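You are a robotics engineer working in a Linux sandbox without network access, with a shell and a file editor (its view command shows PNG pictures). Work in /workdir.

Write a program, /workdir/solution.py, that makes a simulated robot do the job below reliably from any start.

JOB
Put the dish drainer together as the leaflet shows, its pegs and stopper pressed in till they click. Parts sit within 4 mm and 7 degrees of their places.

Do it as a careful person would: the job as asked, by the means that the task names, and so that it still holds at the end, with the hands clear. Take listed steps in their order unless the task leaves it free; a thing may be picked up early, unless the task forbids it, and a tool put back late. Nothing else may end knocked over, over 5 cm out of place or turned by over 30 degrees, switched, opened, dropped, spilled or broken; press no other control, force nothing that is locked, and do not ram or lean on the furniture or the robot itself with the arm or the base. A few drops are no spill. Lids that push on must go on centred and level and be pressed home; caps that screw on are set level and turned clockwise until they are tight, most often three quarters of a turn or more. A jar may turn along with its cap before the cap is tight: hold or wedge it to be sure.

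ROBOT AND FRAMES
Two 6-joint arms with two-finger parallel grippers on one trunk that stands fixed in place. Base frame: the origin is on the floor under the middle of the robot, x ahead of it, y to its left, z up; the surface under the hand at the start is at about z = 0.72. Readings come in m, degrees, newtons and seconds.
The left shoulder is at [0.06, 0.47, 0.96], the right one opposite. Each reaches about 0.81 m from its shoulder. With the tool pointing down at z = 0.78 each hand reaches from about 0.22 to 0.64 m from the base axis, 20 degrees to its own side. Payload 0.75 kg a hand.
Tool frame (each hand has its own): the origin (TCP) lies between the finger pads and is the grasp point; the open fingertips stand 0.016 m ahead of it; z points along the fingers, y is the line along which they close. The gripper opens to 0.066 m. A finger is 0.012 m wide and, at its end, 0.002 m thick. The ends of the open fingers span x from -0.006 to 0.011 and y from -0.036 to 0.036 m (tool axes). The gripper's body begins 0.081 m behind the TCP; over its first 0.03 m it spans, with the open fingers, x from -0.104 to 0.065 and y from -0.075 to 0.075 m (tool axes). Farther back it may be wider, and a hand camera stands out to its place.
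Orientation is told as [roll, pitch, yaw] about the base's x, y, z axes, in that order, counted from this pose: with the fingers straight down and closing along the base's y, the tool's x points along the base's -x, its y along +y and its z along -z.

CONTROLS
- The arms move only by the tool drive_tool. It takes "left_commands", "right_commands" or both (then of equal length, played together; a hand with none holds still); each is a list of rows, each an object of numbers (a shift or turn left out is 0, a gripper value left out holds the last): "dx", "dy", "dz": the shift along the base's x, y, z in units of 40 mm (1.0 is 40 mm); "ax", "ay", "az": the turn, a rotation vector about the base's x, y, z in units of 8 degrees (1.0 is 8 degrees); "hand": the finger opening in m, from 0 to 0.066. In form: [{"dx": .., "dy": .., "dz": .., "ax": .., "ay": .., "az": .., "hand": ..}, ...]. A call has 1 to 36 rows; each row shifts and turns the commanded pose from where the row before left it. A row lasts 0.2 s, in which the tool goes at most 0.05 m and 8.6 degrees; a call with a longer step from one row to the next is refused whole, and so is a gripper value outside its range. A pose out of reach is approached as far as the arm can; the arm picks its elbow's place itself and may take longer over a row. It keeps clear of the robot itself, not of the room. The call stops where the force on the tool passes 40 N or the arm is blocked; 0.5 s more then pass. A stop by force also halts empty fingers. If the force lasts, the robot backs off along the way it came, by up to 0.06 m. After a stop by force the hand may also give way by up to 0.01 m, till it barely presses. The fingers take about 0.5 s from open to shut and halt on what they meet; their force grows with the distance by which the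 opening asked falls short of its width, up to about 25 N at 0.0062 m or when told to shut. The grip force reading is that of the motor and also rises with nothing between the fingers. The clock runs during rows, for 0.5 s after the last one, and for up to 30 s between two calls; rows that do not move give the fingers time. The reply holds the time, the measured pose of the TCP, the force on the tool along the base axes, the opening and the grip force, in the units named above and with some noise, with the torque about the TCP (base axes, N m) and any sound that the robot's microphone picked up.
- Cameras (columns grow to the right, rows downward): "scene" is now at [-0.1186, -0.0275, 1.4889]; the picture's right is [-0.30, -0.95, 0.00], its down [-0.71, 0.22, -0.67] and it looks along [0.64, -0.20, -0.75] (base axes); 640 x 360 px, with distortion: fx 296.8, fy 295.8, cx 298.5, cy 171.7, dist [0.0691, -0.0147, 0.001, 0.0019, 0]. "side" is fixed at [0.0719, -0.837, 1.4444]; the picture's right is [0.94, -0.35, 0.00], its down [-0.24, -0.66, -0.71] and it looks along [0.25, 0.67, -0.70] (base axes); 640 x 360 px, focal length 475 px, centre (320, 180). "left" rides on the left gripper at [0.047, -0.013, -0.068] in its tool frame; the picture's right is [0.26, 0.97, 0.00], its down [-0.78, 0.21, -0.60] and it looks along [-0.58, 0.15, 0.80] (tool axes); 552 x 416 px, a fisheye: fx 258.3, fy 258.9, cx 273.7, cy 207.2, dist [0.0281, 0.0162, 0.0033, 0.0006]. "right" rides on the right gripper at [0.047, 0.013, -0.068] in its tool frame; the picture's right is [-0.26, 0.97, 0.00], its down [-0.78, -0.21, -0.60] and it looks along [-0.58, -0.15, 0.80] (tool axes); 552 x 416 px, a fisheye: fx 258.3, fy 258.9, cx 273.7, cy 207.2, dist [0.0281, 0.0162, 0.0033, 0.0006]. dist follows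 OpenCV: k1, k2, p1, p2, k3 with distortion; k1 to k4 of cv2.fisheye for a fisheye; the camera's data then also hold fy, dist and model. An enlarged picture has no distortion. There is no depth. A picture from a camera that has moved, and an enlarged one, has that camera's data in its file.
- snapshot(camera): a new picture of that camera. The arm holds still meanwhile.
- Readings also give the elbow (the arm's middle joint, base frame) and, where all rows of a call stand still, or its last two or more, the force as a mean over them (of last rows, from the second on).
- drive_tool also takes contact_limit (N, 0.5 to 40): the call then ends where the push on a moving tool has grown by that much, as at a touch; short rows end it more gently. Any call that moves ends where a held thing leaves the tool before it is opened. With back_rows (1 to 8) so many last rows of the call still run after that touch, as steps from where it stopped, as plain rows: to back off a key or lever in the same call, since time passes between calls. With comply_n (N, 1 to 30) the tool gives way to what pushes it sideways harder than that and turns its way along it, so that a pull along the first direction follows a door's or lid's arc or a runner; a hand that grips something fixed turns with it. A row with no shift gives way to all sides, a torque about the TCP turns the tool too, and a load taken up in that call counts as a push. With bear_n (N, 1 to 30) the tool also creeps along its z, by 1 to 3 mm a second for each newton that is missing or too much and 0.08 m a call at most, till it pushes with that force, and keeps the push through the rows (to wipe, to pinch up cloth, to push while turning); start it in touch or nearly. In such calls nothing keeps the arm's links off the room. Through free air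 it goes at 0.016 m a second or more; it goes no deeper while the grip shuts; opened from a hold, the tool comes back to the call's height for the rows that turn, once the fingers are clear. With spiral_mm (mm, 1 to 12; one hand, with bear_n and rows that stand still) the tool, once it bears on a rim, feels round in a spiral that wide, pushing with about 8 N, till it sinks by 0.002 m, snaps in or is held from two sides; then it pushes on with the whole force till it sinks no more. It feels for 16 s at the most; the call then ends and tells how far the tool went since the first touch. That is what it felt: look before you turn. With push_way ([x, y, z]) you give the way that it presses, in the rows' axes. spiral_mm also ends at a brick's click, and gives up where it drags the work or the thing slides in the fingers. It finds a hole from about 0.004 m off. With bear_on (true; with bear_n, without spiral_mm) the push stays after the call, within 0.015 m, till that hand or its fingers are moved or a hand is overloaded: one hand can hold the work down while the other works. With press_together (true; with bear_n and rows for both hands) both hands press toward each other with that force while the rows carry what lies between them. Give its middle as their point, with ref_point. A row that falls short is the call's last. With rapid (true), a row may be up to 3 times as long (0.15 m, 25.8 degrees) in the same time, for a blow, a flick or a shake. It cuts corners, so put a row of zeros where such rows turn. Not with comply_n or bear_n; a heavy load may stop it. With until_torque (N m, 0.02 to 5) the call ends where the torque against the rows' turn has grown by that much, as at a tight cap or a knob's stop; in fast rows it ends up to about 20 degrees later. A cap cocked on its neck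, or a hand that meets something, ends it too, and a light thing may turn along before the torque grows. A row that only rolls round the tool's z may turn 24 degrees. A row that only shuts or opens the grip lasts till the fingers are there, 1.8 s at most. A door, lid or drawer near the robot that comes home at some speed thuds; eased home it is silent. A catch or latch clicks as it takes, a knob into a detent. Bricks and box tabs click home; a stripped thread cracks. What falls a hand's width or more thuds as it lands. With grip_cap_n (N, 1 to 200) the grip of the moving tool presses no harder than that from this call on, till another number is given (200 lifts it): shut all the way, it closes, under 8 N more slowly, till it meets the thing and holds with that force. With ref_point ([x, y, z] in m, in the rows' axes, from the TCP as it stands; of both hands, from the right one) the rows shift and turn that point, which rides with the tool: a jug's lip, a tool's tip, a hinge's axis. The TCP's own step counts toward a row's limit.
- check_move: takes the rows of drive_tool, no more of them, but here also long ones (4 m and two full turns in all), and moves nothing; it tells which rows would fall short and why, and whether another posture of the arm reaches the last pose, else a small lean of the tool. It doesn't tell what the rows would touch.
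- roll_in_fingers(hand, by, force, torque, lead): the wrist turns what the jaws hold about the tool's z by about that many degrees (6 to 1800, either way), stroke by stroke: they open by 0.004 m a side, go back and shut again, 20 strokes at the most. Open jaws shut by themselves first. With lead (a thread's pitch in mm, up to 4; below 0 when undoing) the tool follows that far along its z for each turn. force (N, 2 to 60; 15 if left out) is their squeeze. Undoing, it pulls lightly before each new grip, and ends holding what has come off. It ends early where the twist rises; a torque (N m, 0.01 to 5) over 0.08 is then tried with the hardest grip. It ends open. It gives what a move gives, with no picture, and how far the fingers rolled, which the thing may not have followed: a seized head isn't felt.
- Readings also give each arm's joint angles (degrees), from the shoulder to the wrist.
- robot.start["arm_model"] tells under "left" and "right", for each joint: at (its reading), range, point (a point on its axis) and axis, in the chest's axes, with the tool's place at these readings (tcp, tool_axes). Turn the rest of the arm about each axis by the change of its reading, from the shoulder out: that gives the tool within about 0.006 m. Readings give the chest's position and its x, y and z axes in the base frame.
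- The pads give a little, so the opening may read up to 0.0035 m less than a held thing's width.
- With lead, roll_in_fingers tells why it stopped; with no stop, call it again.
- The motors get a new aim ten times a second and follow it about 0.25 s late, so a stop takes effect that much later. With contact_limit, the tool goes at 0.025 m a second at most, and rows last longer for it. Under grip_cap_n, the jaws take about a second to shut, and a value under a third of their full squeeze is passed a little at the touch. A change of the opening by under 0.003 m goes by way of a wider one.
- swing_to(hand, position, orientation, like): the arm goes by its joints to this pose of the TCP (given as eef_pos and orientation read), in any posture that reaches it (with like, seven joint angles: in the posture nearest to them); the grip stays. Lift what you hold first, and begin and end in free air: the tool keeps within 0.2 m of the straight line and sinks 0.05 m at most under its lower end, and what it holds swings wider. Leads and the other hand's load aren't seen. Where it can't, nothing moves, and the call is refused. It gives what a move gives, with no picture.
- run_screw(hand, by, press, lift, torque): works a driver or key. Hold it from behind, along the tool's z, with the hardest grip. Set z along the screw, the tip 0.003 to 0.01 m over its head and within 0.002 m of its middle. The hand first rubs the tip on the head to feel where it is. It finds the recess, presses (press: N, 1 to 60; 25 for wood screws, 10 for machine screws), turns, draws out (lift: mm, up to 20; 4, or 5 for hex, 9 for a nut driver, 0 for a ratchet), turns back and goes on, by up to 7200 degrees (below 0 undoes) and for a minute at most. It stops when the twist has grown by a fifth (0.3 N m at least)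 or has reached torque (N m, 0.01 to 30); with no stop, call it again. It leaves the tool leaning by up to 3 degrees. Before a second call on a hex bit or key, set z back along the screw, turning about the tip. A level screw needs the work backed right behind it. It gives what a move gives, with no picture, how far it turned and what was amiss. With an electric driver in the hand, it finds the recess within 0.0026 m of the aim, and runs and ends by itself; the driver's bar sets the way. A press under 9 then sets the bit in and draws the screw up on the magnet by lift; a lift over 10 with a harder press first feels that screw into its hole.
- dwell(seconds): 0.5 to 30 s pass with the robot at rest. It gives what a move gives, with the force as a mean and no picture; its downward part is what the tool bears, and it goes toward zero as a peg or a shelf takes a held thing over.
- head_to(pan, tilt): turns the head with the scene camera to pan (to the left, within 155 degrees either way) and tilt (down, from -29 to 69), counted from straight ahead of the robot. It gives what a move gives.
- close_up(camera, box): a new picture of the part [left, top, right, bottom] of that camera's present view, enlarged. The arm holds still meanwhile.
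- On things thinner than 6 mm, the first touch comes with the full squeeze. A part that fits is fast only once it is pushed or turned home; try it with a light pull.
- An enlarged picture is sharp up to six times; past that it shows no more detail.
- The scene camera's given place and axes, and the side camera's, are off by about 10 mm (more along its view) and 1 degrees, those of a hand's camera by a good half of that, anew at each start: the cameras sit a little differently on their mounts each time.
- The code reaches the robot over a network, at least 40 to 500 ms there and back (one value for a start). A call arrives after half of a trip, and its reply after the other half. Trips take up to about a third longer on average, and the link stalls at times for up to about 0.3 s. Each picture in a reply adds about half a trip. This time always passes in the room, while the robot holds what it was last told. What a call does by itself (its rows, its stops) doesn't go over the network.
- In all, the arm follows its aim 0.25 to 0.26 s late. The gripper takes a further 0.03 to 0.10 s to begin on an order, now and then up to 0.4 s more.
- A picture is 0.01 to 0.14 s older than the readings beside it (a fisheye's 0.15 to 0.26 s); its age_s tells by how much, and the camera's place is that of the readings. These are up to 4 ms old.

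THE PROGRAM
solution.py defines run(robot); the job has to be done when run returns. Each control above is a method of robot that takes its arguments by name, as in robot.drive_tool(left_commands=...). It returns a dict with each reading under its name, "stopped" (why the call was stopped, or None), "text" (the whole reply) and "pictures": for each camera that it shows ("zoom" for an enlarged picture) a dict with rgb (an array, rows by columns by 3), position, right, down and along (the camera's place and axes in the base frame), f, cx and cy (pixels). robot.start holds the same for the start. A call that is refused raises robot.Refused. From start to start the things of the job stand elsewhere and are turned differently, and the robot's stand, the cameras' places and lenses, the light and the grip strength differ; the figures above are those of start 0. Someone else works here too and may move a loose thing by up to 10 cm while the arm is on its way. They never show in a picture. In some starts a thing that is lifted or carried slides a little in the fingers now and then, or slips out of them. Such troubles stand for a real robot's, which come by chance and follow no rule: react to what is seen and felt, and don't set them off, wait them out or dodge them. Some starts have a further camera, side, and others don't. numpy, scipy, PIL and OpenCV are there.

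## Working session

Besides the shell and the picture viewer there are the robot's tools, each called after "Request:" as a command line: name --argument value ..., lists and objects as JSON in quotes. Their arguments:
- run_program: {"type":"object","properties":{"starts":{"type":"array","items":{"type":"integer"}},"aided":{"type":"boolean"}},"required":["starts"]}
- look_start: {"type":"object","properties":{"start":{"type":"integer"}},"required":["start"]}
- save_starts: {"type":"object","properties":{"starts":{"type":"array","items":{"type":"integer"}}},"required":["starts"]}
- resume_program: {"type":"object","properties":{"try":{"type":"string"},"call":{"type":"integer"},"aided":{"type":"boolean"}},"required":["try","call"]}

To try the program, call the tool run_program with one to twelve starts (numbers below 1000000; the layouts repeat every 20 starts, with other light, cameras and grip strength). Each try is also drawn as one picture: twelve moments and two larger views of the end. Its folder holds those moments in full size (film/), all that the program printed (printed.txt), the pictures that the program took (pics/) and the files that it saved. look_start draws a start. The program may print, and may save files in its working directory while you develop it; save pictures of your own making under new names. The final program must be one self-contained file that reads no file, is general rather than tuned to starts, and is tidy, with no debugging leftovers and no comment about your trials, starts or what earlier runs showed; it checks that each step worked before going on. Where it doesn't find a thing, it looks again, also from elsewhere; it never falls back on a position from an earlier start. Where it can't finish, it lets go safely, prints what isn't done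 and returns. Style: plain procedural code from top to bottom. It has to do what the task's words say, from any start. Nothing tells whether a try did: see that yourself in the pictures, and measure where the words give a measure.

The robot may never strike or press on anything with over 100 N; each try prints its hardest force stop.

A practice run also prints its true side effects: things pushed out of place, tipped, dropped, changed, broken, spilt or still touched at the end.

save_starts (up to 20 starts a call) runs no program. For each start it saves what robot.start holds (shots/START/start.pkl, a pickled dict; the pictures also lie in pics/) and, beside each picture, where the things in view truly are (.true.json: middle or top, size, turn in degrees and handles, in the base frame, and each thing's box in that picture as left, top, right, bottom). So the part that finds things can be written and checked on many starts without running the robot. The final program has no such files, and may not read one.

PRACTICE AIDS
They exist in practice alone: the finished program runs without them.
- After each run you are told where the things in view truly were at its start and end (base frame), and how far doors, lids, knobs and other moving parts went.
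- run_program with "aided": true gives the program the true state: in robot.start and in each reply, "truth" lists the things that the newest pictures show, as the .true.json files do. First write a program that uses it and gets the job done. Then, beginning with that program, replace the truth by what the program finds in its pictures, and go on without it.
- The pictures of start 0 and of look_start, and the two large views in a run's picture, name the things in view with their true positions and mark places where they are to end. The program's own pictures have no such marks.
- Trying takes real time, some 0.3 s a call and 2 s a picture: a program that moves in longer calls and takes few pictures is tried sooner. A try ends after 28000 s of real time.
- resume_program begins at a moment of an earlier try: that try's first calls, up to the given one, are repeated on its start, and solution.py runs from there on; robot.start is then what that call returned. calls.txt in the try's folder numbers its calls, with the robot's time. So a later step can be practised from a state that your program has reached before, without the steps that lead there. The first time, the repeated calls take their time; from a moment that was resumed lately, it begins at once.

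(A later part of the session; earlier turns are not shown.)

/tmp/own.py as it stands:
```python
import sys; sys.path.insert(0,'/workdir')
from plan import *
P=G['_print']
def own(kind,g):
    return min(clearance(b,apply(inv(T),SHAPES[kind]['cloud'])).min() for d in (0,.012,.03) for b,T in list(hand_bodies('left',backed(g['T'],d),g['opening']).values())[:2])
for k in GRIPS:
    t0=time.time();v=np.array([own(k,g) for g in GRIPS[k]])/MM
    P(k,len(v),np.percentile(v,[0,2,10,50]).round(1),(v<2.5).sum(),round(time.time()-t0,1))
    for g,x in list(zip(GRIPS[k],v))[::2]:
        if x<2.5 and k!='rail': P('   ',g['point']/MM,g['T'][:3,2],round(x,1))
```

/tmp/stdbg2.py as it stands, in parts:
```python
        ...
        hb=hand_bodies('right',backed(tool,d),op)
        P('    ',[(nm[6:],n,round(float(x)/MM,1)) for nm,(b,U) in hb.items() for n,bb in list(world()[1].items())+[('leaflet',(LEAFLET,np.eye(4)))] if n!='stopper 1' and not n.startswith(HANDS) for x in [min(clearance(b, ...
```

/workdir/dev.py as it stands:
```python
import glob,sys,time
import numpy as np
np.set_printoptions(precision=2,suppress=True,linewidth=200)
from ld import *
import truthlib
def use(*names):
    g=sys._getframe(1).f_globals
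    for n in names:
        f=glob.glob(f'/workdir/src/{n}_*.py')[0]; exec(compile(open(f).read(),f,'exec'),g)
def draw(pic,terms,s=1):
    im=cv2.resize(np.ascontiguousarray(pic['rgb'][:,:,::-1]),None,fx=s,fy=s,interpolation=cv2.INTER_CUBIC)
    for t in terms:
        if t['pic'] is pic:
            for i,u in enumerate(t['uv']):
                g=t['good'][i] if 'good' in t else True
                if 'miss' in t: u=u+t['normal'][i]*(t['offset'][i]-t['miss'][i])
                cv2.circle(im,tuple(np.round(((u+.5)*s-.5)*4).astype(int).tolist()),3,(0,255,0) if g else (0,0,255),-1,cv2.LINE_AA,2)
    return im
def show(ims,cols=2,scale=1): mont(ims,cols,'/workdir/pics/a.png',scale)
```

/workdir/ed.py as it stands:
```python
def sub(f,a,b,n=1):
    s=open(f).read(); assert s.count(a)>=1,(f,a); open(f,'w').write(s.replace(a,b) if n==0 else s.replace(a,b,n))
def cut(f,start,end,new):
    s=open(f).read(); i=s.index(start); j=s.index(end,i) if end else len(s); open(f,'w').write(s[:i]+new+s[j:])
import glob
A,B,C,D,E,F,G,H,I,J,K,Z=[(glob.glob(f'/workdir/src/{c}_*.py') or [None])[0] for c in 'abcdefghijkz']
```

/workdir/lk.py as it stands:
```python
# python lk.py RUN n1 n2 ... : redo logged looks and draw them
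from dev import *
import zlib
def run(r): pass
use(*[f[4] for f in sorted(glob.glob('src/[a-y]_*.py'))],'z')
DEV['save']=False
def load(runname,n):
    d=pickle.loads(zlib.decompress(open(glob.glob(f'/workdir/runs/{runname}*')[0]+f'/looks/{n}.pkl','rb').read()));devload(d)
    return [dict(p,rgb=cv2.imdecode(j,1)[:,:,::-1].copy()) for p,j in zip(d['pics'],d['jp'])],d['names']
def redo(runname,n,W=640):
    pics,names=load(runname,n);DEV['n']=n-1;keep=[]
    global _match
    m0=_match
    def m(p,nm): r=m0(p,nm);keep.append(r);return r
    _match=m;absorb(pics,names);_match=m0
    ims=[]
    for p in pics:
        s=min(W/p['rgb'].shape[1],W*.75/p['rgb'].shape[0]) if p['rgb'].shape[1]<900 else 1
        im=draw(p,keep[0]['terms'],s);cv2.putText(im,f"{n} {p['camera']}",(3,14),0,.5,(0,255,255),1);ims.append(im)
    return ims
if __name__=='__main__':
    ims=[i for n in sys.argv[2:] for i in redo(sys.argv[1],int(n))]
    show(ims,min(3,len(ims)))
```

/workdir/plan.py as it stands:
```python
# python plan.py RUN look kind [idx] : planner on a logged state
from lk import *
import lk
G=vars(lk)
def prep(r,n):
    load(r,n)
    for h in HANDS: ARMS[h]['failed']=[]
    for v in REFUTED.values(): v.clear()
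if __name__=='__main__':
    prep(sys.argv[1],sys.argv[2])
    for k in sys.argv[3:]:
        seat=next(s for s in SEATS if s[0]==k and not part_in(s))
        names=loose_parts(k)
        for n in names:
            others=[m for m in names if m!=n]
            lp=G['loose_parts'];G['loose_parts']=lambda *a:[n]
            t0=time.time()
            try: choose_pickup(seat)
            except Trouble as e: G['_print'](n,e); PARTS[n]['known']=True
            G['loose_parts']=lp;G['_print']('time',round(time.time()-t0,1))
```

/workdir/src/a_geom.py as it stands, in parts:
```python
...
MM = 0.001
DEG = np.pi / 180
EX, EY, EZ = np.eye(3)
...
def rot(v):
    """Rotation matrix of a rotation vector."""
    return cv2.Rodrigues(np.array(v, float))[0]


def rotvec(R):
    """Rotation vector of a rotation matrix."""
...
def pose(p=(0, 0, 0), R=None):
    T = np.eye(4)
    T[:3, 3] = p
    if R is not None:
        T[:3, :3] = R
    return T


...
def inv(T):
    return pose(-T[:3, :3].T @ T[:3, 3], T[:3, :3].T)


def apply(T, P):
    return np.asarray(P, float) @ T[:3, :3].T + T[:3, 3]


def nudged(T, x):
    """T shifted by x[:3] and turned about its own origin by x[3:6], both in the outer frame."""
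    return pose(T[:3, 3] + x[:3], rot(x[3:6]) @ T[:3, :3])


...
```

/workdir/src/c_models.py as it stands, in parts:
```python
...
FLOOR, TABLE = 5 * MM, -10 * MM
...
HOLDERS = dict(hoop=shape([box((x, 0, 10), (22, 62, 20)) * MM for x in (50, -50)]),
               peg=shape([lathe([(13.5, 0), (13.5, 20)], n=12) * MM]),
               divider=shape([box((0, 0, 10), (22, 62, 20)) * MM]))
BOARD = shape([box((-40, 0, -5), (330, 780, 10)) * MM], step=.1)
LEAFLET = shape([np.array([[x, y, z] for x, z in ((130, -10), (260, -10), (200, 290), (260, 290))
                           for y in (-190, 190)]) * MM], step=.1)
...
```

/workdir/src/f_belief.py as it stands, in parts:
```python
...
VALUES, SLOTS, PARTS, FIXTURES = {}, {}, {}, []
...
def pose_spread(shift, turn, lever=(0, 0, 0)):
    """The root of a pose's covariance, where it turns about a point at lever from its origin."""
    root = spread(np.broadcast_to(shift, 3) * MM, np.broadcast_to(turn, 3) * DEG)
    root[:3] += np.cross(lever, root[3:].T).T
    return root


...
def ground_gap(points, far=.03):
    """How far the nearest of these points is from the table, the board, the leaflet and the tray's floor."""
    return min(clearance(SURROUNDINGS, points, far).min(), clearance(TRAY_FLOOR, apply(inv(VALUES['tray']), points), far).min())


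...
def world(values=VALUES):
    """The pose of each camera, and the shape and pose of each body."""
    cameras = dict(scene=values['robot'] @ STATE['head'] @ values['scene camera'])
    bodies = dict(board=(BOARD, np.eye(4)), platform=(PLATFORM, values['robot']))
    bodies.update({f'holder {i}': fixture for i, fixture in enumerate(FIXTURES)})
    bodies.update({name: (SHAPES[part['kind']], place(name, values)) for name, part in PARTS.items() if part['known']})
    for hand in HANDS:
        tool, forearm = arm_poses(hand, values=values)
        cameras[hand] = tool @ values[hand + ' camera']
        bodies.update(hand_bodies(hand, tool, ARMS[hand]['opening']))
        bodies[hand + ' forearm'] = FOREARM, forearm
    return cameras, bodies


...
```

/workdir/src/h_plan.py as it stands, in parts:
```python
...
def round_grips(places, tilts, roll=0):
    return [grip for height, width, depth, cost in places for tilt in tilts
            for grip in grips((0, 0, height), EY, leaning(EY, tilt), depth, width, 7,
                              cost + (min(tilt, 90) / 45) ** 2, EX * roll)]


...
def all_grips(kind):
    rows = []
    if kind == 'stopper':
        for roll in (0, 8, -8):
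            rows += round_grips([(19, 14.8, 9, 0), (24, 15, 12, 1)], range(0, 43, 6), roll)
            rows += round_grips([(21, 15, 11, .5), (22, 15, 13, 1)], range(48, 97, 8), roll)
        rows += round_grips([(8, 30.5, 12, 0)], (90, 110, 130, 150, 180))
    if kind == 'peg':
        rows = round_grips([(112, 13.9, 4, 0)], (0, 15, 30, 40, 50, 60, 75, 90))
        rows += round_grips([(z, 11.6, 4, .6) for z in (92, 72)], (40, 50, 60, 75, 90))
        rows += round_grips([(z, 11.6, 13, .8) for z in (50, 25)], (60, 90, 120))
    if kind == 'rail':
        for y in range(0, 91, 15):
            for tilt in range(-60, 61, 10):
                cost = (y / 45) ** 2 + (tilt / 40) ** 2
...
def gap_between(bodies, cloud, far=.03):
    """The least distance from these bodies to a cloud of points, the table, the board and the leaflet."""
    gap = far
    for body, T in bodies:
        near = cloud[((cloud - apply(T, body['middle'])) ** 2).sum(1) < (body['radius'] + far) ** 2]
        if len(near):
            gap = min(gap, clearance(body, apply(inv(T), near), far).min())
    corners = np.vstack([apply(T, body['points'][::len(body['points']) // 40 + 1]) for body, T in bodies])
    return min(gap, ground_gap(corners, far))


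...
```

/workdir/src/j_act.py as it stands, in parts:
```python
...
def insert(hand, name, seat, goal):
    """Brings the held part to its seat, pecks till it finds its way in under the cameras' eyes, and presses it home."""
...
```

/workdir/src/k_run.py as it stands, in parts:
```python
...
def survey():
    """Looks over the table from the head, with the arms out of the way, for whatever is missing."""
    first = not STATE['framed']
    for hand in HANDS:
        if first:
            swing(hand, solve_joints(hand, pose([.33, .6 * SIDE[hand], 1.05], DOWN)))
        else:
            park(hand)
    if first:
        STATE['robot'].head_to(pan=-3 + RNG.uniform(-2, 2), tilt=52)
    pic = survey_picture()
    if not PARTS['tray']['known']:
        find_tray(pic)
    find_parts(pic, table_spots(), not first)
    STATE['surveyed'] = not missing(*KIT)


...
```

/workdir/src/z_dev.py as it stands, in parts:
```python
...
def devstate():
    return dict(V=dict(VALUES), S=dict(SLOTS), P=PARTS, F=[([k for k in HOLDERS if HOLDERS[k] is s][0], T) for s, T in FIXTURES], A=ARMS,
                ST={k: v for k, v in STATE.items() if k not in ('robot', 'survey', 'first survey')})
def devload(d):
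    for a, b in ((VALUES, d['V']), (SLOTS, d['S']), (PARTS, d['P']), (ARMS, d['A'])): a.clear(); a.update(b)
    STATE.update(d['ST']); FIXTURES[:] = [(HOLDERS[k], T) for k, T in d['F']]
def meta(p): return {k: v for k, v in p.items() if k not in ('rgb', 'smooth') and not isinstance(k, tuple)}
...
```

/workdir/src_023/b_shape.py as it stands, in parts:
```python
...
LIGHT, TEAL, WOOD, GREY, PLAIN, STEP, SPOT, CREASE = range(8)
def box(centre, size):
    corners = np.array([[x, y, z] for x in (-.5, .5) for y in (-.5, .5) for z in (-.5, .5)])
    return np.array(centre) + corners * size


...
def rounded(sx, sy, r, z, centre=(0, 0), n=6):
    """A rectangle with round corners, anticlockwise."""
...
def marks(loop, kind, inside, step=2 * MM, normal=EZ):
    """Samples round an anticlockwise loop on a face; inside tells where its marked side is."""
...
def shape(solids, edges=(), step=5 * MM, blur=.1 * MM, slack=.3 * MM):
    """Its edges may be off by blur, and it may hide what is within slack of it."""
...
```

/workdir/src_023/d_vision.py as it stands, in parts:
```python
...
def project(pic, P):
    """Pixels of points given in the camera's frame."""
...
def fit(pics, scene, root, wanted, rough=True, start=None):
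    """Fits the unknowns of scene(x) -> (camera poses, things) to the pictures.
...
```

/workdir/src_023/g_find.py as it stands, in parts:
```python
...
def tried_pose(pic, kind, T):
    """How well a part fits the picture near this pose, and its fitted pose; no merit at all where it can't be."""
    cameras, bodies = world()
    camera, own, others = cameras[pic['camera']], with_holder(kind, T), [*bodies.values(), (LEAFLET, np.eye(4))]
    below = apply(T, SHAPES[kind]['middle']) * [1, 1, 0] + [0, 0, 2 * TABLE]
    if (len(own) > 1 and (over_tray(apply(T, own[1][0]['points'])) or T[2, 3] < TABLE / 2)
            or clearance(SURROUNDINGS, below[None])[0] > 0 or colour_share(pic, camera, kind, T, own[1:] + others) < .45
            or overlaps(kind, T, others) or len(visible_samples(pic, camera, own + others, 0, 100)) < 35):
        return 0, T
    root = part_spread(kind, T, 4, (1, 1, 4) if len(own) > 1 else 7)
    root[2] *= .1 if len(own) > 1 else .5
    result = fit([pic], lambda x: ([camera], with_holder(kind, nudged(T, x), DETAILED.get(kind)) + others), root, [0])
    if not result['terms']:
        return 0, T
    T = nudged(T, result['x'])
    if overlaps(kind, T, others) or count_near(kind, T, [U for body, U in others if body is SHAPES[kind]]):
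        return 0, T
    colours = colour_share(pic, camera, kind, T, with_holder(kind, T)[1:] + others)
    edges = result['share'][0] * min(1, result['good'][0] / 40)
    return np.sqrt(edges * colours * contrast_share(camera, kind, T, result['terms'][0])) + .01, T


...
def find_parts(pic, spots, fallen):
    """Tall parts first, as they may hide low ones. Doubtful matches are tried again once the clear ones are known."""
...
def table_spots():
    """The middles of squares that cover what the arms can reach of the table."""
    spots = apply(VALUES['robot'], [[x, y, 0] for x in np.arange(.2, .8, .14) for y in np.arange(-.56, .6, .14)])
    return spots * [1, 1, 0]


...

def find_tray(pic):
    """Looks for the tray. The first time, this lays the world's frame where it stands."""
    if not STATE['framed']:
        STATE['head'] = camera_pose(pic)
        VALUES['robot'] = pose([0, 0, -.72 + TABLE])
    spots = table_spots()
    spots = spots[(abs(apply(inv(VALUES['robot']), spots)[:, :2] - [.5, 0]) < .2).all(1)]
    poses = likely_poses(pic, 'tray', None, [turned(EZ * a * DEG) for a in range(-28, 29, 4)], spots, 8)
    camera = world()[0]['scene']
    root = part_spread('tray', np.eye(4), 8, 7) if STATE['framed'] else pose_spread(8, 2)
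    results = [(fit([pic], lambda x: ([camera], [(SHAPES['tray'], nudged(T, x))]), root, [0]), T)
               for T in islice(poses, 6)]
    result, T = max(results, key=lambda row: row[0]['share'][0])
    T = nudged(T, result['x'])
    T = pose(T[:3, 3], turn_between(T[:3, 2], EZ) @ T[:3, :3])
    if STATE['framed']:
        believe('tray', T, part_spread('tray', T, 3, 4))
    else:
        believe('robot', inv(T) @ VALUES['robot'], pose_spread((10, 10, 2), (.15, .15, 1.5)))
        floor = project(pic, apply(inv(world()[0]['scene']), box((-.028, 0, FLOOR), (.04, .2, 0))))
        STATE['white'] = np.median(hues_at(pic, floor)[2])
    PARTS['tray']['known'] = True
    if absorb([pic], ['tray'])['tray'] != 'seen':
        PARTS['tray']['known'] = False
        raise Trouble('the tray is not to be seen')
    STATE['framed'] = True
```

View /workdir/pics/a.png

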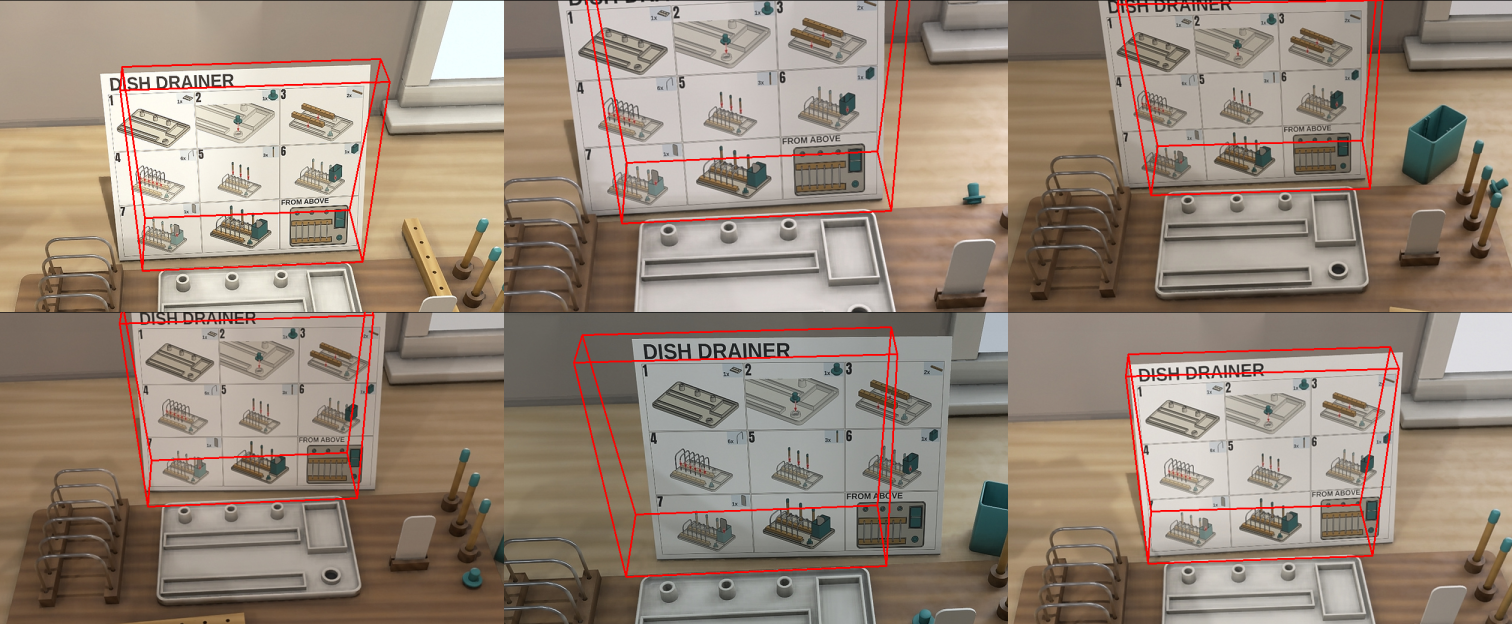

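```bash
cd /workdir && cat > /tmp/leaf2.py <<'EOF'
import sys; sys.path.insert(0,'/workdir')
from lk import *
from scipy.optimize import least_squares
P=_print if '_print' in dir() else print
import lk;P=vars(lk)['_print']
C={'240':(0,0,[(120,260),(361,249),(100,73),(370,65)]),'259':(1,1,[(657,558),(940,555),(632,338),(950,336)]),'247':(2,1,[(1143,557),(1392,541),(1124,368),(1403,352)])}
for r,(i,j,pts) in C.items():
    pics,_=load('023_start'+r,'s1');load('023_start'+r,15);p=pics[0];cam=world()[0]['scene']
    uv=project(p,apply(inv(cam),LEAFLET['points']));x0=max(0,int(uv[:2,0].mean())-420)
    px=(np.array(pts)-[504*i,312*j])/.6+[x0,0]
    def f(v):
        x,y,w,h,t,a=v;T=pose([x,y,-.01],rot(EZ*a)@rot(EY*t))
        return (project(p,apply(inv(cam)@T,[[0,w/2,0],[0,-w/2,0],[0,w/2,h],[0,-w/2,h]]))-px).ravel()
    s=least_squares(f,[.15,0,.4,.3,.2,0]);P(r,s.x*[1000,1000,1000,1000,57.3,57.3],abs(s.fun).max().round(1),VALUES['robot'][:3,3])
pics,_=load('023_start259','s1');cv2.imwrite('/workdir/pics/a.png',pics[0]['rgb'][:640,600:1700,::-1])
EOF
python /tmp/leaf2.py
```

```text
240 [159.07  19.08 422.66 302.63  29.62   0.37] 0.8 [-0.44  0.08 -0.72]
259 [156.48 -61.19 421.53 303.35  30.27  -2.02] 1.2 [-0.43 -0.07 -0.75]
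247 [155.09 -16.31 428.21 300.55  27.4    2.54] 1.4 [-0.49  0.08 -0.72]
```

View /workdir/pics/a.png

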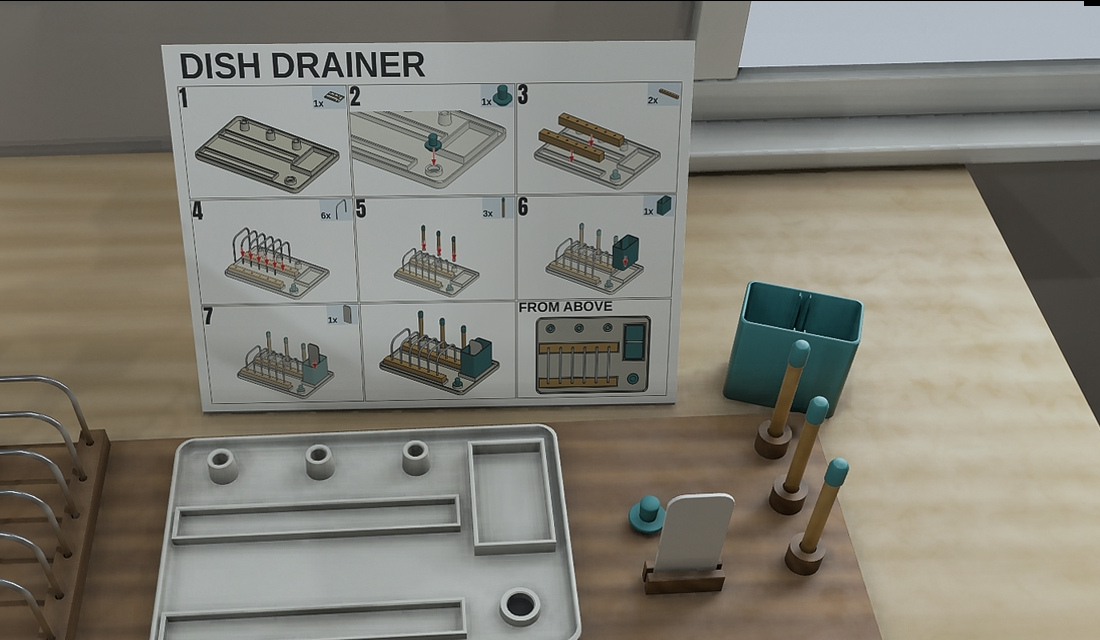

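```bash
cd /workdir && cat > /tmp/e5.py <<'EOF'
import sys; sys.path.insert(0,'/workdir')
from ed import *
cut(C,"LEAFLET = shape(","TRAY_FLOOR","""LEAFLET = shape([box((0, 0, 150), (8, 428, 304)) * MM],
                [marks(rounded(297, 420, 0, 0)[:, ::-1] * MM + EZ * 151 * MM, GREY, True, 5 * MM, -EX)], 9 * MM, MM)
GROUND = shape([box((80, 0, -60), (720, 1500, 100)) * MM, BOARD['points']], step=.5)
""")
for f in (F,G,H,I,J,K):
    s=open(f).read().replace('SURROUNDINGS','GROUND');open(f,'w').write(s)
sub(F,"from the table, the board, the leaflet and the tray's floor","from the table, the board and the tray's floor")
sub(F,"f'holder {i}'","f'fixture {i}'")
sub(H,"to a cloud of points, the table, the board and the leaflet.","to a cloud of points, the table and the board.")
sub(G,"[*bodies.values(), (LEAFLET, np.eye(4))]","list(bodies.values())")
sub(G,"def find_tray(pic):",'''def find_leaflet(pic):
    """The leaflet leans behind the board, where the hands must keep clear of it."""
    camera, root = world()[0]['scene'], pose_spread((6, 15, 1), (.3, 2, 2.5))
    poses = [pose([.157, y, TABLE], rot(EY * 29 * DEG)) for y in np.linspace(-.15, .15, 11)]
    results = [(fit([pic], lambda x: ([camera], [(LEAFLET, nudged(T, x))]), root, [0]), T) for T in poses]
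    result, T = max(results, key=lambda row: row[0]['good'][0])
    FIXTURES.append((LEAFLET, nudged(T, result['x'])))


def find_tray(pic):''')
sub(K,"""    find_parts(pic, table_spots(), not first)""","""    if not FIXTURES:
        find_leaflet(pic)
    find_parts(pic, table_spots(), not first)""")
sub(Z,"F=[([k for k in HOLDERS if HOLDERS[k] is s][0], T)","F=[([k for k in HOLDERS if HOLDERS[k] is s] or ['leaflet'])[0:1] + [T]")
sub(Z,"F=[([k for k in HOLDERS if HOLDERS[k] is s] or ['leaflet'])[0:1] + [T] for","F=[(([k for k in HOLDERS if HOLDERS[k] is s] or ['leaflet'])[0], T) for")
sub(Z,"[(HOLDERS[k], T) for k, T in d['F']]","[(HOLDERS.get(k, LEAFLET), T) for k, T in d['F']]")
EOF
python /tmp/e5.py; cat > /tmp/leaf3.py <<'EOF'
import sys; sys.path.insert(0,'/workdir')
from lk import *
import lk;G=vars(lk);P=G['_print']
P(LEAFLET['edges'][[0,70,150,220],:][:,[0,1,2,6,12,13,14]],len(LEAFLET['cloud']))
ims=[]
for d in sorted(glob.glob('runs/02[0-3]_*'))[int(sys.argv[1])::2]:
    r=os.path.basename(d)
    try: pics,_=load(r,'s1');load(r,3)
    except Exception as e: continue
    p=pics[0];keep=[];f0=G['fit']
    def f(*a,**k): keep.append(f0(*a,**k));return keep[-1]
    G['fit']=f;t0=time.time();find_leaflet(p);G['fit']=f0;T=FIXTURES[-1][1]
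    b=max(keep,key=lambda r:r['good'][0])
    P(r,int(r[-3:])%20,(T[:3,3]/MM).round(),(rotvec(T[:3,:3])/DEG).round(1),b['good'],b['seen'],[int(k['good'][0]) for k in keep],round(time.time()-t0,1),flush=True)
EOF
python /tmp/leaf3.py 0 > /tmp/l0.txt & python /tmp/leaf3.py 1 > /tmp/l1.txt; wait; cat /tmp/l0.txt /tmp/l1.txt | sort -k2 -n | cut -c1-170
```

```text
 [ 0.    0.15  0.   -1.   -0.    0.    1.  ]
 [ 0.    0.15  0.   -1.   -0.    0.    1.  ]
 [ 0.   -0.12  0.3  -1.    0.    0.   -1.  ]] 1715
 [ 0.   -0.12  0.3  -1.    0.    0.   -1.  ]] 1715
 [ 0.   -0.21  0.04 -1.    0.    1.    0.  ]
 [ 0.   -0.21  0.04 -1.    0.    1.    0.  ]
023_start240 0 [ 157. -150.  -10.] [ 0. 29.  0.] [0] [0] [0, 0, 0, 0, 0, 0, 0, 0, 0, 0, 0] 0.1
[[ 0.    0.21  0.3  -1.    0.   -1.    0.  ]
[[ 0.    0.21  0.3  -1.    0.   -1.    0.  ]
023_start241 1 [ 157. -150.  -10.] [ 0. 29.  0.] [0] [0] [0, 0, 0, 0, 0, 0, 0, 0, 0, 0, 0] 0.1
023_start242 2 [ 157. -150.  -10.] [ 0. 29.  0.] [0] [0] [0, 0, 0, 0, 0, 0, 0, 0, 0, 0, 0] 0.0
023_start243 3 [ 157. -150.  -10.] [ 0. 29.  0.] [0] [0] [0, 0, 0, 0, 0, 0, 0, 0, 0, 0, 0] 0.0
023_start247 7 [ 157. -150.  -10.] [ 0. 29.  0.] [0] [0] [0, 0, 0, 0, 0, 0, 0, 0, 0, 0, 0] 0.0
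023_start248 8 [ 157. -150.  -10.] [ 0. 29.  0.] [0] [0] [0, 0, 0, 0, 0, 0, 0, 0, 0, 0, 0] 0.0
023_start249 9 [ 157. -150.  -10.] [ 0. 29.  0.] [0] [0] [0, 0, 0, 0, 0, 0, 0, 0, 0, 0, 0] 0.0
023_start250 10 [ 157. -150.  -10.] [ 0. 29.  0.] [0] [0] [0, 0, 0, 0, 0, 0, 0, 0, 0, 0, 0] 0.0
023_start252 12 [ 157. -150.  -10.] [ 0. 29.  0.] [0] [0] [0, 0, 0, 0, 0, 0, 0, 0, 0, 0, 0] 0.0
023_start254 14 [ 157. -150.  -10.] [ 0. 29.  0.] [0] [0] [0, 0, 0, 0, 0, 0, 0, 0, 0, 0, 0] 0.0
023_start256 16 [ 157. -150.  -10.] [ 0. 29.  0.] [0] [0] [0, 0, 0, 0, 0, 0, 0, 0, 0, 0, 0] 0.1
023_start259 19 [ 157. -150.  -10.] [ 0. 29.  0.] [0] [0] [0, 0, 0, 0, 0, 0, 0, 0, 0, 0, 0] 0.0
```

```bash
cd /workdir && python - <<'EOF'
import sys; sys.path.insert(0,'/workdir')
from ed import *
sub(C,"box((0, 0, 150), (8, 428, 304))","box((4, 0, 150), (8, 428, 304))")
EOF
sed -i '/^P(LEAFLET/d' /tmp/leaf3.py; sed -i "s/except Exception as e: continue/except Exception as e: P(r,repr(e)[:60]);continue/" /tmp/leaf3.py; python /tmp/leaf3.py 0 > /tmp/l0.txt & python /tmp/leaf3.py 1 > /tmp/l1.txt; wait; cat /tmp/l0.txt /tmp/l1.txt | sort -k2 -n | cut -c1-170; ls runs | grep -E "^0(1[5-9]|2)" | tr '\n' ' '
```

```text
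020_start220 FileNotFoundError(2, 'No such file or directory')
021_start220 FileNotFoundError(2, 'No such file or directory')
022_start223 FileNotFoundError(2, 'No such file or directory')
022_start227 FileNotFoundError(2, 'No such file or directory')
023_start240 0 [166.  20.  -9.] [-0.1 26.1  0.3] [259] [286] [140, 142, 138, 143, 232, 232, 232, 231, 259, 167, 167] 11.6
023_start241 1 [159. -16. -10.] [-0.5 28.2  1.5] [219] [286] [153, 135, 155, 219, 218, 217, 208, 150, 137, 137, 161] 9.8
023_start242 2 [149.  30. -10.] [-0.3 27.9  1.1] [189] [192] [114, 113, 100, 105, 189, 189, 189, 189, 189, 104, 90] 3.7
023_start243 3 [150.  -0. -10.] [ 0.1 28.  -0.1] [198] [198] [113, 94, 103, 191, 198, 198, 198, 198, 118, 129, 129] 3.1
023_start247 7 [152. -19. -10.] [-0.6 28.   1.6] [228] [286] [119, 139, 144, 228, 228, 228, 228, 150, 142, 126, 105] 1.1
023_start248 8 [159. -37. -10.] [ 0.2 28.1 -0.8] [227] [286] [135, 146, 227, 226, 223, 222, 129, 134, 115, 118, 127] 1.0
023_start249 9 [156. -30. -10.] [-0.1 28.1  0.2] [224] [286] [141, 138, 137, 224, 224, 223, 223, 155, 125, 152, 153] 1.3
023_start250 10 [154.  32. -10.] [ 0.2 28.1 -0.5] [212] [286] [108, 120, 140, 142, 212, 212, 211, 210, 209, 140, 126] 1.1
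023_start252 12 [150.  27. -10.] [-0.2 28.1  1. ] [198] [198] [141, 113, 111, 111, 198, 198, 198, 198, 198, 109, 109] 1.1
023_start254 14 [159. -14.  -9.] [ 0.8 28.  -2.8] [199] [199] [142, 104, 199, 199, 199, 199, 199, 119, 107, 108, 135] 1.1
023_start256 16 [156.  -0. -10.] [-0.  28.1  0.1] [226] [286] [148, 124, 153, 226, 226, 226, 226, 225, 141, 122, 155] 1.1
023_start259 19 [154. -63. -10.] [ 0.4 28.  -1.6] [228] [286] [134, 227, 228, 227, 228, 135, 134, 122, 151, 131, 134] 1.1
015_start1 016_start102 016_start103 016_start107 016_start108 016_start109 016_start110 016_start112 016_start114 016_start116 016_start119 017_start200 017_start201 018_start220 018_start221 018_start222 018_start223 018_start227 018_start228 018_start229 018_start230 018_start232 018_start234 018_start236 018_start239 020_start220 021_start220 022_start223 022_start227 023_start240 023_start241 023_start242 023_start243 023_start247 023_start248 023_start249 023_start250 023_start252 023_start254 023_start256 023_start259 
```

```bash
cd /workdir && python - <<'EOF'
import sys; sys.path.insert(0,'/workdir')
from ed import *
sub(G,"pose_spread((6, 15, 1), (.3, 2, 2.5))","pose_spread((6, 15, 1), (.3, .3, 2.5))")
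sub(G,"pose([.157, y, TABLE], rot(EY * 29 * DEG))","pose([.155, y, TABLE], rot(EY * 28 * DEG))")
EOF
cat > /tmp/leaf4.py <<'EOF'
import sys; sys.path.insert(0,'/workdir')
from lk import *
import lk;G=vars(lk);P=G['_print']
ims=[]
for r in ('023_start240','023_start259'):
    pics,_=load(r,'s1');load(r,3)
    p=pics[0];keep=[];f0=G['fit']
    def f(*a,**k): keep.append(f0(*a,**k));return keep[-1]
    G['fit']=f;t0=time.time();find_leaflet(p);G['fit']=f0;T=FIXTURES[-1][1]
    b=max(keep,key=lambda r:r['good'][0]);P(T[:3,3]/MM,b['good'],time.time()-t0)
    im=draw(p,b['terms']);u=b['terms'][0]['uv'];x0,y0=(u.min(0)-30).astype(int).clip(0);ims.append(im[y0:y0+480,x0:x0+640].copy())
show(ims,2)
EOF
python /tmp/leaf4.py
```

```text
[155.51  19.37 -10.1 ] [232] 3.269537925720215
[154.25 -62.93 -10.22] [228] 1.1760032176971436
```

View /workdir/pics/a.png

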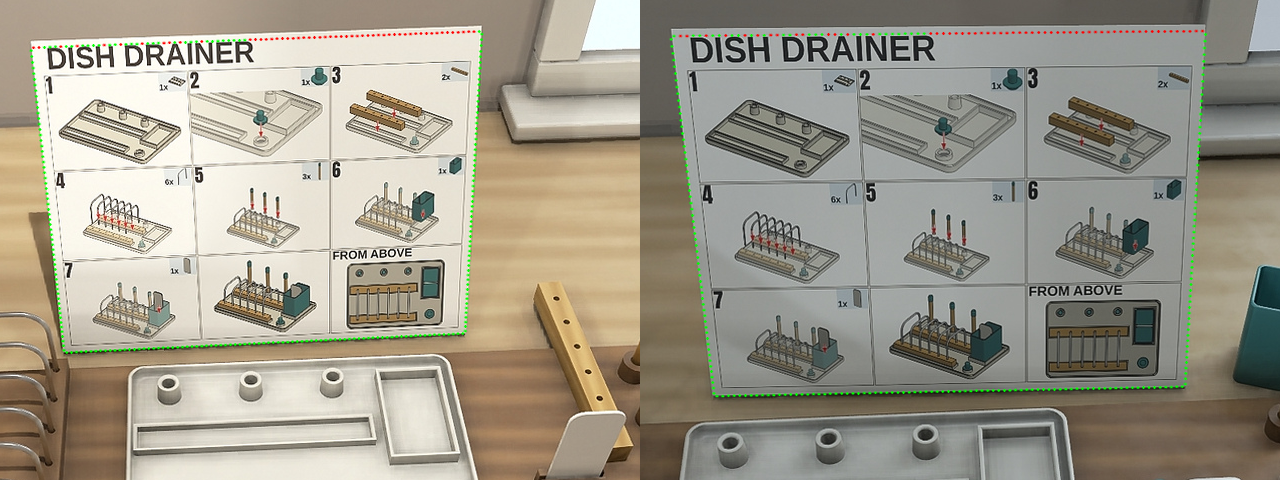

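```bash
cd /workdir && python - <<'EOF'
import sys; sys.path.insert(0,'/workdir')
from ed import *
sub(C,"box((4, 0, 150), (8, 428, 304))","box((4, 0, 155), (8, 426, 310))")
sub(C,"rounded(297, 420, 0, 0)[:, ::-1] * MM + EZ * 151 * MM","rounded(303, 420, 0, 0)[:, ::-1] * MM + EZ * 154 * MM")
sub('/workdir/plan.py',"    load(r,n)\n","    pics,_=load(r,'s1');load(r,n)\n    if not any(b is LEAFLET for b,_ in FIXTURES): find_leaflet(pics[0])\n")
EOF
python /tmp/leaf4.py; sed -i "s/+\[('leaflet',(LEAFLET,np.eye(4)))\]//" /tmp/stdbg2.py; python /tmp/stdbg2.py 023_start242 15; python plan.py 023_start242 15 stopper;  python plan.py 023_start252 15 stopper
```

```text
[155.81  19.71 -10.67] [290] 3.974140167236328
[154.71 -62.71 -11.06] [290] 1.2456696033477783
9.8 [ 0.  0. 22.] [ 0.55 -0.51 -0.66] [ 22.  67.  50. -50.  58.  55.] [ 1.06 11.78 26.   13.08]
     [('palm', 'board', 5.1)]
     []
9.1 [ 0.  0. 22.] [ 0.55 -0.5  -0.67] [ 22.  67.  51. -50.  57.  72.] [ 0.23 14.53 26.   12.24]
     [('palm', 'board', 4.2), ('palm', 'peg 1', 7.9)]
     []
8.2 [ 0.  0. 22.] [ 0.55 -0.5  -0.67] [ 22.  67.  50. -50.  58.  63.] [ 0.08 13.05 26.   12.66]
     [('palm', 'board', 4.1)]
     []
9.5 [ 0.  0. 22.] [ 0.55 -0.5  -0.67] [  23.   67.   51.  -50.   58. -108.] [ 3.89 -0.37 -0.37  4.8 ]
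     [('palm', 'peg 1', 7.9), ('palm', 'divider 1', 8.8)]
     [('palm', 'divider 1', 3.6)]
9.7 [ 0.  0. 21.] [ 0.55 -0.51 -0.66] [ 22.  68.  50. -50.  58.  55.] [-0.92 10.64 24.75 11.05]
     [('palm', 'board', 3.1)]
     []
9.4 [ 0.  0. 21.] [ 0.55 -0.5  -0.67] [  22.   67.   51.  -51.   58. -108.] [ 3.52 -1.14 -1.14  5.53]
     [('palm', 'board', 7.8), ('palm', 'peg 1', 7.5)]
     [('palm', 'divider 1', 2.9)]
[0 0s] PICK right stopper 1 cost 18.5 [ 0.  0. 22.] z [ 0.55 -0.51 -0.66] at [ 131.29 -307.36   -4.54] axis [0.76 0.03 0.65]
time 9.9
[0 0s] PICK right stopper 1 cost 2.1 [ 0.  0. 24.] z [ 0.48  0.48 -0.73] at [ 112.09 -400.98   -4.73] axis [-0.03 -0.72  0.69]
time 0.3
```

```bash
cd /workdir && python - <<'EOF'
import sys; sys.path.insert(0,'/workdir')
from ed import *
sub(H,"""        rows += round_grips([(8, 30.5, 12, 0)]""","""        for roll in (16, -16):
            rows += round_grips([(23, 15, 12.5, 1)], range(0, 97, 8), roll)
        rows += round_grips([(8, 30.5, 12, 0)]""")
EOF
python /tmp/stdbg2.py 023_start242 15; python plan.py 023_start242 15 stopper; sed -i "s/if x<2.5 and k!='rail'/if k=='stopper' and abs(g['point'][2]-.023)<1e-5/" /tmp/own.py; python /tmp/own.py | head -16
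```

```text
14.4 [ 0.  0. 23.] [ 0.55 -0.51 -0.66] [ 22.  68.  49. -50.  59.  47.] [ 3.48 11.16 26.   13.04]
     [('palm', 'board', 7.5)]
     []
9.8 [ 0.  0. 22.] [ 0.55 -0.51 -0.66] [ 22.  67.  50. -50.  58.  55.] [ 1.06 11.78 26.   13.08]
     [('palm', 'board', 5.1)]
     []
9.1 [ 0.  0. 22.] [ 0.55 -0.5  -0.67] [ 22.  67.  51. -50.  57.  72.] [ 0.23 14.53 26.   12.24]
     [('palm', 'board', 4.2), ('palm', 'peg 1', 7.9)]
     []
12.8 [ 0.  0. 23.] [ 0.56 -0.49 -0.67] [ 22.  67.  51. -50.  57.  79.] [ 0.16 16.52 26.   11.37]
     [('palm', 'board', 5.8), ('palm', 'peg 1', 4.2)]
     []
13.3 [ 0.  0. 23.] [ 0.56 -0.49 -0.67] [  22.   67.   51.  -50.   57. -100.] [ 0.16  9.43  9.43 10.18]
     [('palm', 'peg 1', 4.2)]
     []
8.2 [ 0.  0. 22.] [ 0.55 -0.5  -0.67] [ 22.  67.  50. -50.  58.  63.] [ 0.08 13.05 26.   12.66]
     [('palm', 'board', 4.1)]
     []
[0 0s] PICK right stopper 1 cost 18.5 [ 0.  0. 22.] z [ 0.55 -0.51 -0.66] at [ 131.29 -307.36   -4.54] axis [0.76 0.03 0.65]
time 11.6
stopper 242 [-0.5 -0.2  0.3  3.9] 72 0.2
    [ 0.  0. 23.] [ 0.    0.28 -0.96] 4.6
    [ 0.  0. 23.] [-0.14  0.27 -0.95] 4.6
    [ 0.  0. 23.] [-0.28  0.26 -0.92] 4.5
    [ 0.  0. 23.] [-0.41  0.25 -0.88] 3.6
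    [ 0.  0. 23.] [-0.53  0.23 -0.82] 4.1
    [ 0.  0. 23.] [-0.64  0.21 -0.74] 3.4
    [ 0.  0. 23.] [-0.74  0.18 -0.64] 3.6
    [ 0.  0. 23.] [-0.83  0.15 -0.54] 3.9
    [ 0.  0. 23.] [-0.9   0.12 -0.42] 4.1
    [ 0.  0. 23.] [-0.95  0.09 -0.3 ] 4.0
    [ 0.  0. 23.] [-0.98  0.05 -0.17] 2.9
    [ 0.  0. 23.] [-1.    0.01 -0.03] 1.4
    [ 0.  0. 23.] [-0.99 -0.03  0.1 ] -0.2
    [ 0.  0. 23.] [ 0.   -0.28 -0.96] 4.7
    [ 0.  0. 23.] [-0.14 -0.27 -0.95] 4.7
```

```bash
cd /workdir && grep -n -A26 "INSERT right rail\|INSERT left rail" runs/023_start254/out.txt | head -50 | cut -c1-190; grep -h -B2 -A5 DRAW runs/023_start252/out.txt | cut -c1-190
```

```text
58:[72 153s] INSERT left rail 2 z [-0.01 -0.33 -0.94] q [-39.  63.  46. -18.  62.  58.]
59-[77 163s] L31 l:tray=116/184 l:rail2=278/285 s:tray=320/350 s:rail2=264/273 r:tray=249/350 r:rail2=326/334 odd 1.2 l2.7mm/0.25 r1.6mm/0.50  0.5s
60-[77 163s] held [-0.4  2.  21.   0.2  2.  20.4] tilt [-0.3 -0.1]
61-[77 163s] slant [ 0.04 -0.39  1.  ]
62-[78 167s] peck [ 3.8 -4.1 22.   3.1 -4.1 24.1] tilt [-0.8  0.6]
63-[81 167s] L32 l:tray=145/219 l:rail2=278/285 s:tray=322/350 s:rail2=272/273 r:tray=245/350 r:rail2=325/334 odd 1.2 l0.2mm/0.06 r0.1mm/0.01  0.5s
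64-[81 167s] held [ 3.7 -4.8 21.8  2.8 -4.8 24.3] tilt [-0.9  0.7]
65-[82 172s] PECK [-0.1  1.3  0.4 -0.5  1.3  1.2] tilt [-0.4  0.2]
66-[83 174s] push 1.0 [ 0.9  0.9  0.4  0.4  0.9 -0.7] tilt [-0.2 -0.3] [-13.9, 12.1, 4.9]
67-[84 176s] push 3.0 [ 1.2  1.   0.3  0.5  1.  -0.9] tilt [-0.4 -0.3] [2.6, -1.7, 11.4]
68-[88 177s] L33 l:tray=77/174 l:rail2=261/285 s:tray=285/350 s:rail2=153/160 r:tray=168/272 r:rail2=203/207 odd 3.1 l0.4mm/0.07 r0.5mm/0.06  0.5s
69-[88 177s] held [-0.7 -1.   2.   0.1 -1.   2.2] tilt [0.2 0. ]
70-[89 180s] push 1.0 [-0.7  0.6  0.7  0.1  0.6  0.5] tilt [ 0. -0.] [-4.3, 3.1, 6.5]
71-[90 182s] push 3.0 [-0.2  0.8  1.2 -0.4  0.8 -0.5] tilt [-0.1 -0.5] [-12.8, 9.9, 5.5]
72-[94 183s] L34 l:tray=102/177 l:rail2=260/286 s:tray=277/350 s:rail2=148/158 r:tray=187/268 r:rail2=198/206 odd 1.6 l0.2mm/0.08 r0.3mm/0.02  0.4s
73-[94 183s] held [-1.  -0.5  0.2 -0.3 -0.5  0.6] tilt [-0.1  0.1]
74-[94 183s] DRAW left [0.61 0.17]
75-[99 190s] L35 l:tray=100/191 l:rail2=268/288 s:tray=238/350 s:rail2=218/261 r:tray=114/256 r:rail2=187/252 odd 2.9 l0.9mm/0.18 r0.1mm/0.07  1.1s
76-[99 190s] held [-3.3 -0.9  1.9 -1.  -0.8  5.3] tilt [-0.6  0.9]
77-[100 194s] fingers left 40 -> 40.3
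78-[104 197s] L36 l:tray=169/350 l:rail2=207/223 s:tray=225/350 s:rail2=225/306 r:tray=127/350 r:rail2=219/227 odd 3.9 l1.1mm/0.26 r0.2mm/0.02  0.5s
79-[104 197s] SEATED rail 2 [-2.5 -0.7  0.5 -0.8 -0.7  0.6] tilt [-0.3  0. ] tray [-29.5   6.1] 1.6
80-[104 197s] ===== ('rail', 1)
81-[105 197s] L37 s:cup1=287/350 odd 0.1   0.1s
82-[106 197s] L38 s:rail1=301/350 odd 0.2   0.1s
83-[106 197s] PICK right rail 1 cost 7.8 [ 0.   60.   14.64] z [ 0.14  0.51 -0.85] at [-226.94 -242.86   -7.71] axis [ 0.04 -0.02  1.  ]
84-[110 208s] L39 r:rail1=209/209 s:rail1=297/350 odd 2.5 r4.4mm/0.21  0.2s
[100 199s] L35 l:tray=149/191 l:rail1=185/199 s:tray=279/350 s:rail1=139/202 r:tray=168/350 r:rail1=318/334 odd 1.5 l0.7mm/0.14 r0.1mm/0.01  0.5s
[100 199s] held [-0.6  0.3  0.6 -1.9  0.3  1.2] tilt [0.3 0.1]
[100 199s] DRAW left [ 0.27 -0.21]
[105 207s] L36 l:tray=171/209 l:rail1=194/205 s:tray=288/350 s:rail1=158/230 r:tray=184/291 r:rail1=297/312 odd 1.7 l0.4mm/0.16 r0.2mm/0.02  0.5s
[105 207s] held [-1.2  0.3  4.2 -1.8  0.4  8.7] tilt [-1.1  1.2]
[106 209s] fingers left 40 -> 39.6
[110 212s] L37 l:tray=256/350 l:rail1=255/260 s:tray=298/350 s:rail1=219/350 r:tray=243/350 r:rail1=341/345 odd 5.0 l1.2mm/0.08 r0.3mm/0.08  2.0s
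[110 212s] SEATED rail 1 [-1.8  0.1  0.9 -2.   0.1  1.5] tilt [1.4 0.2] tray [-30.3   4.4] 1.7
```

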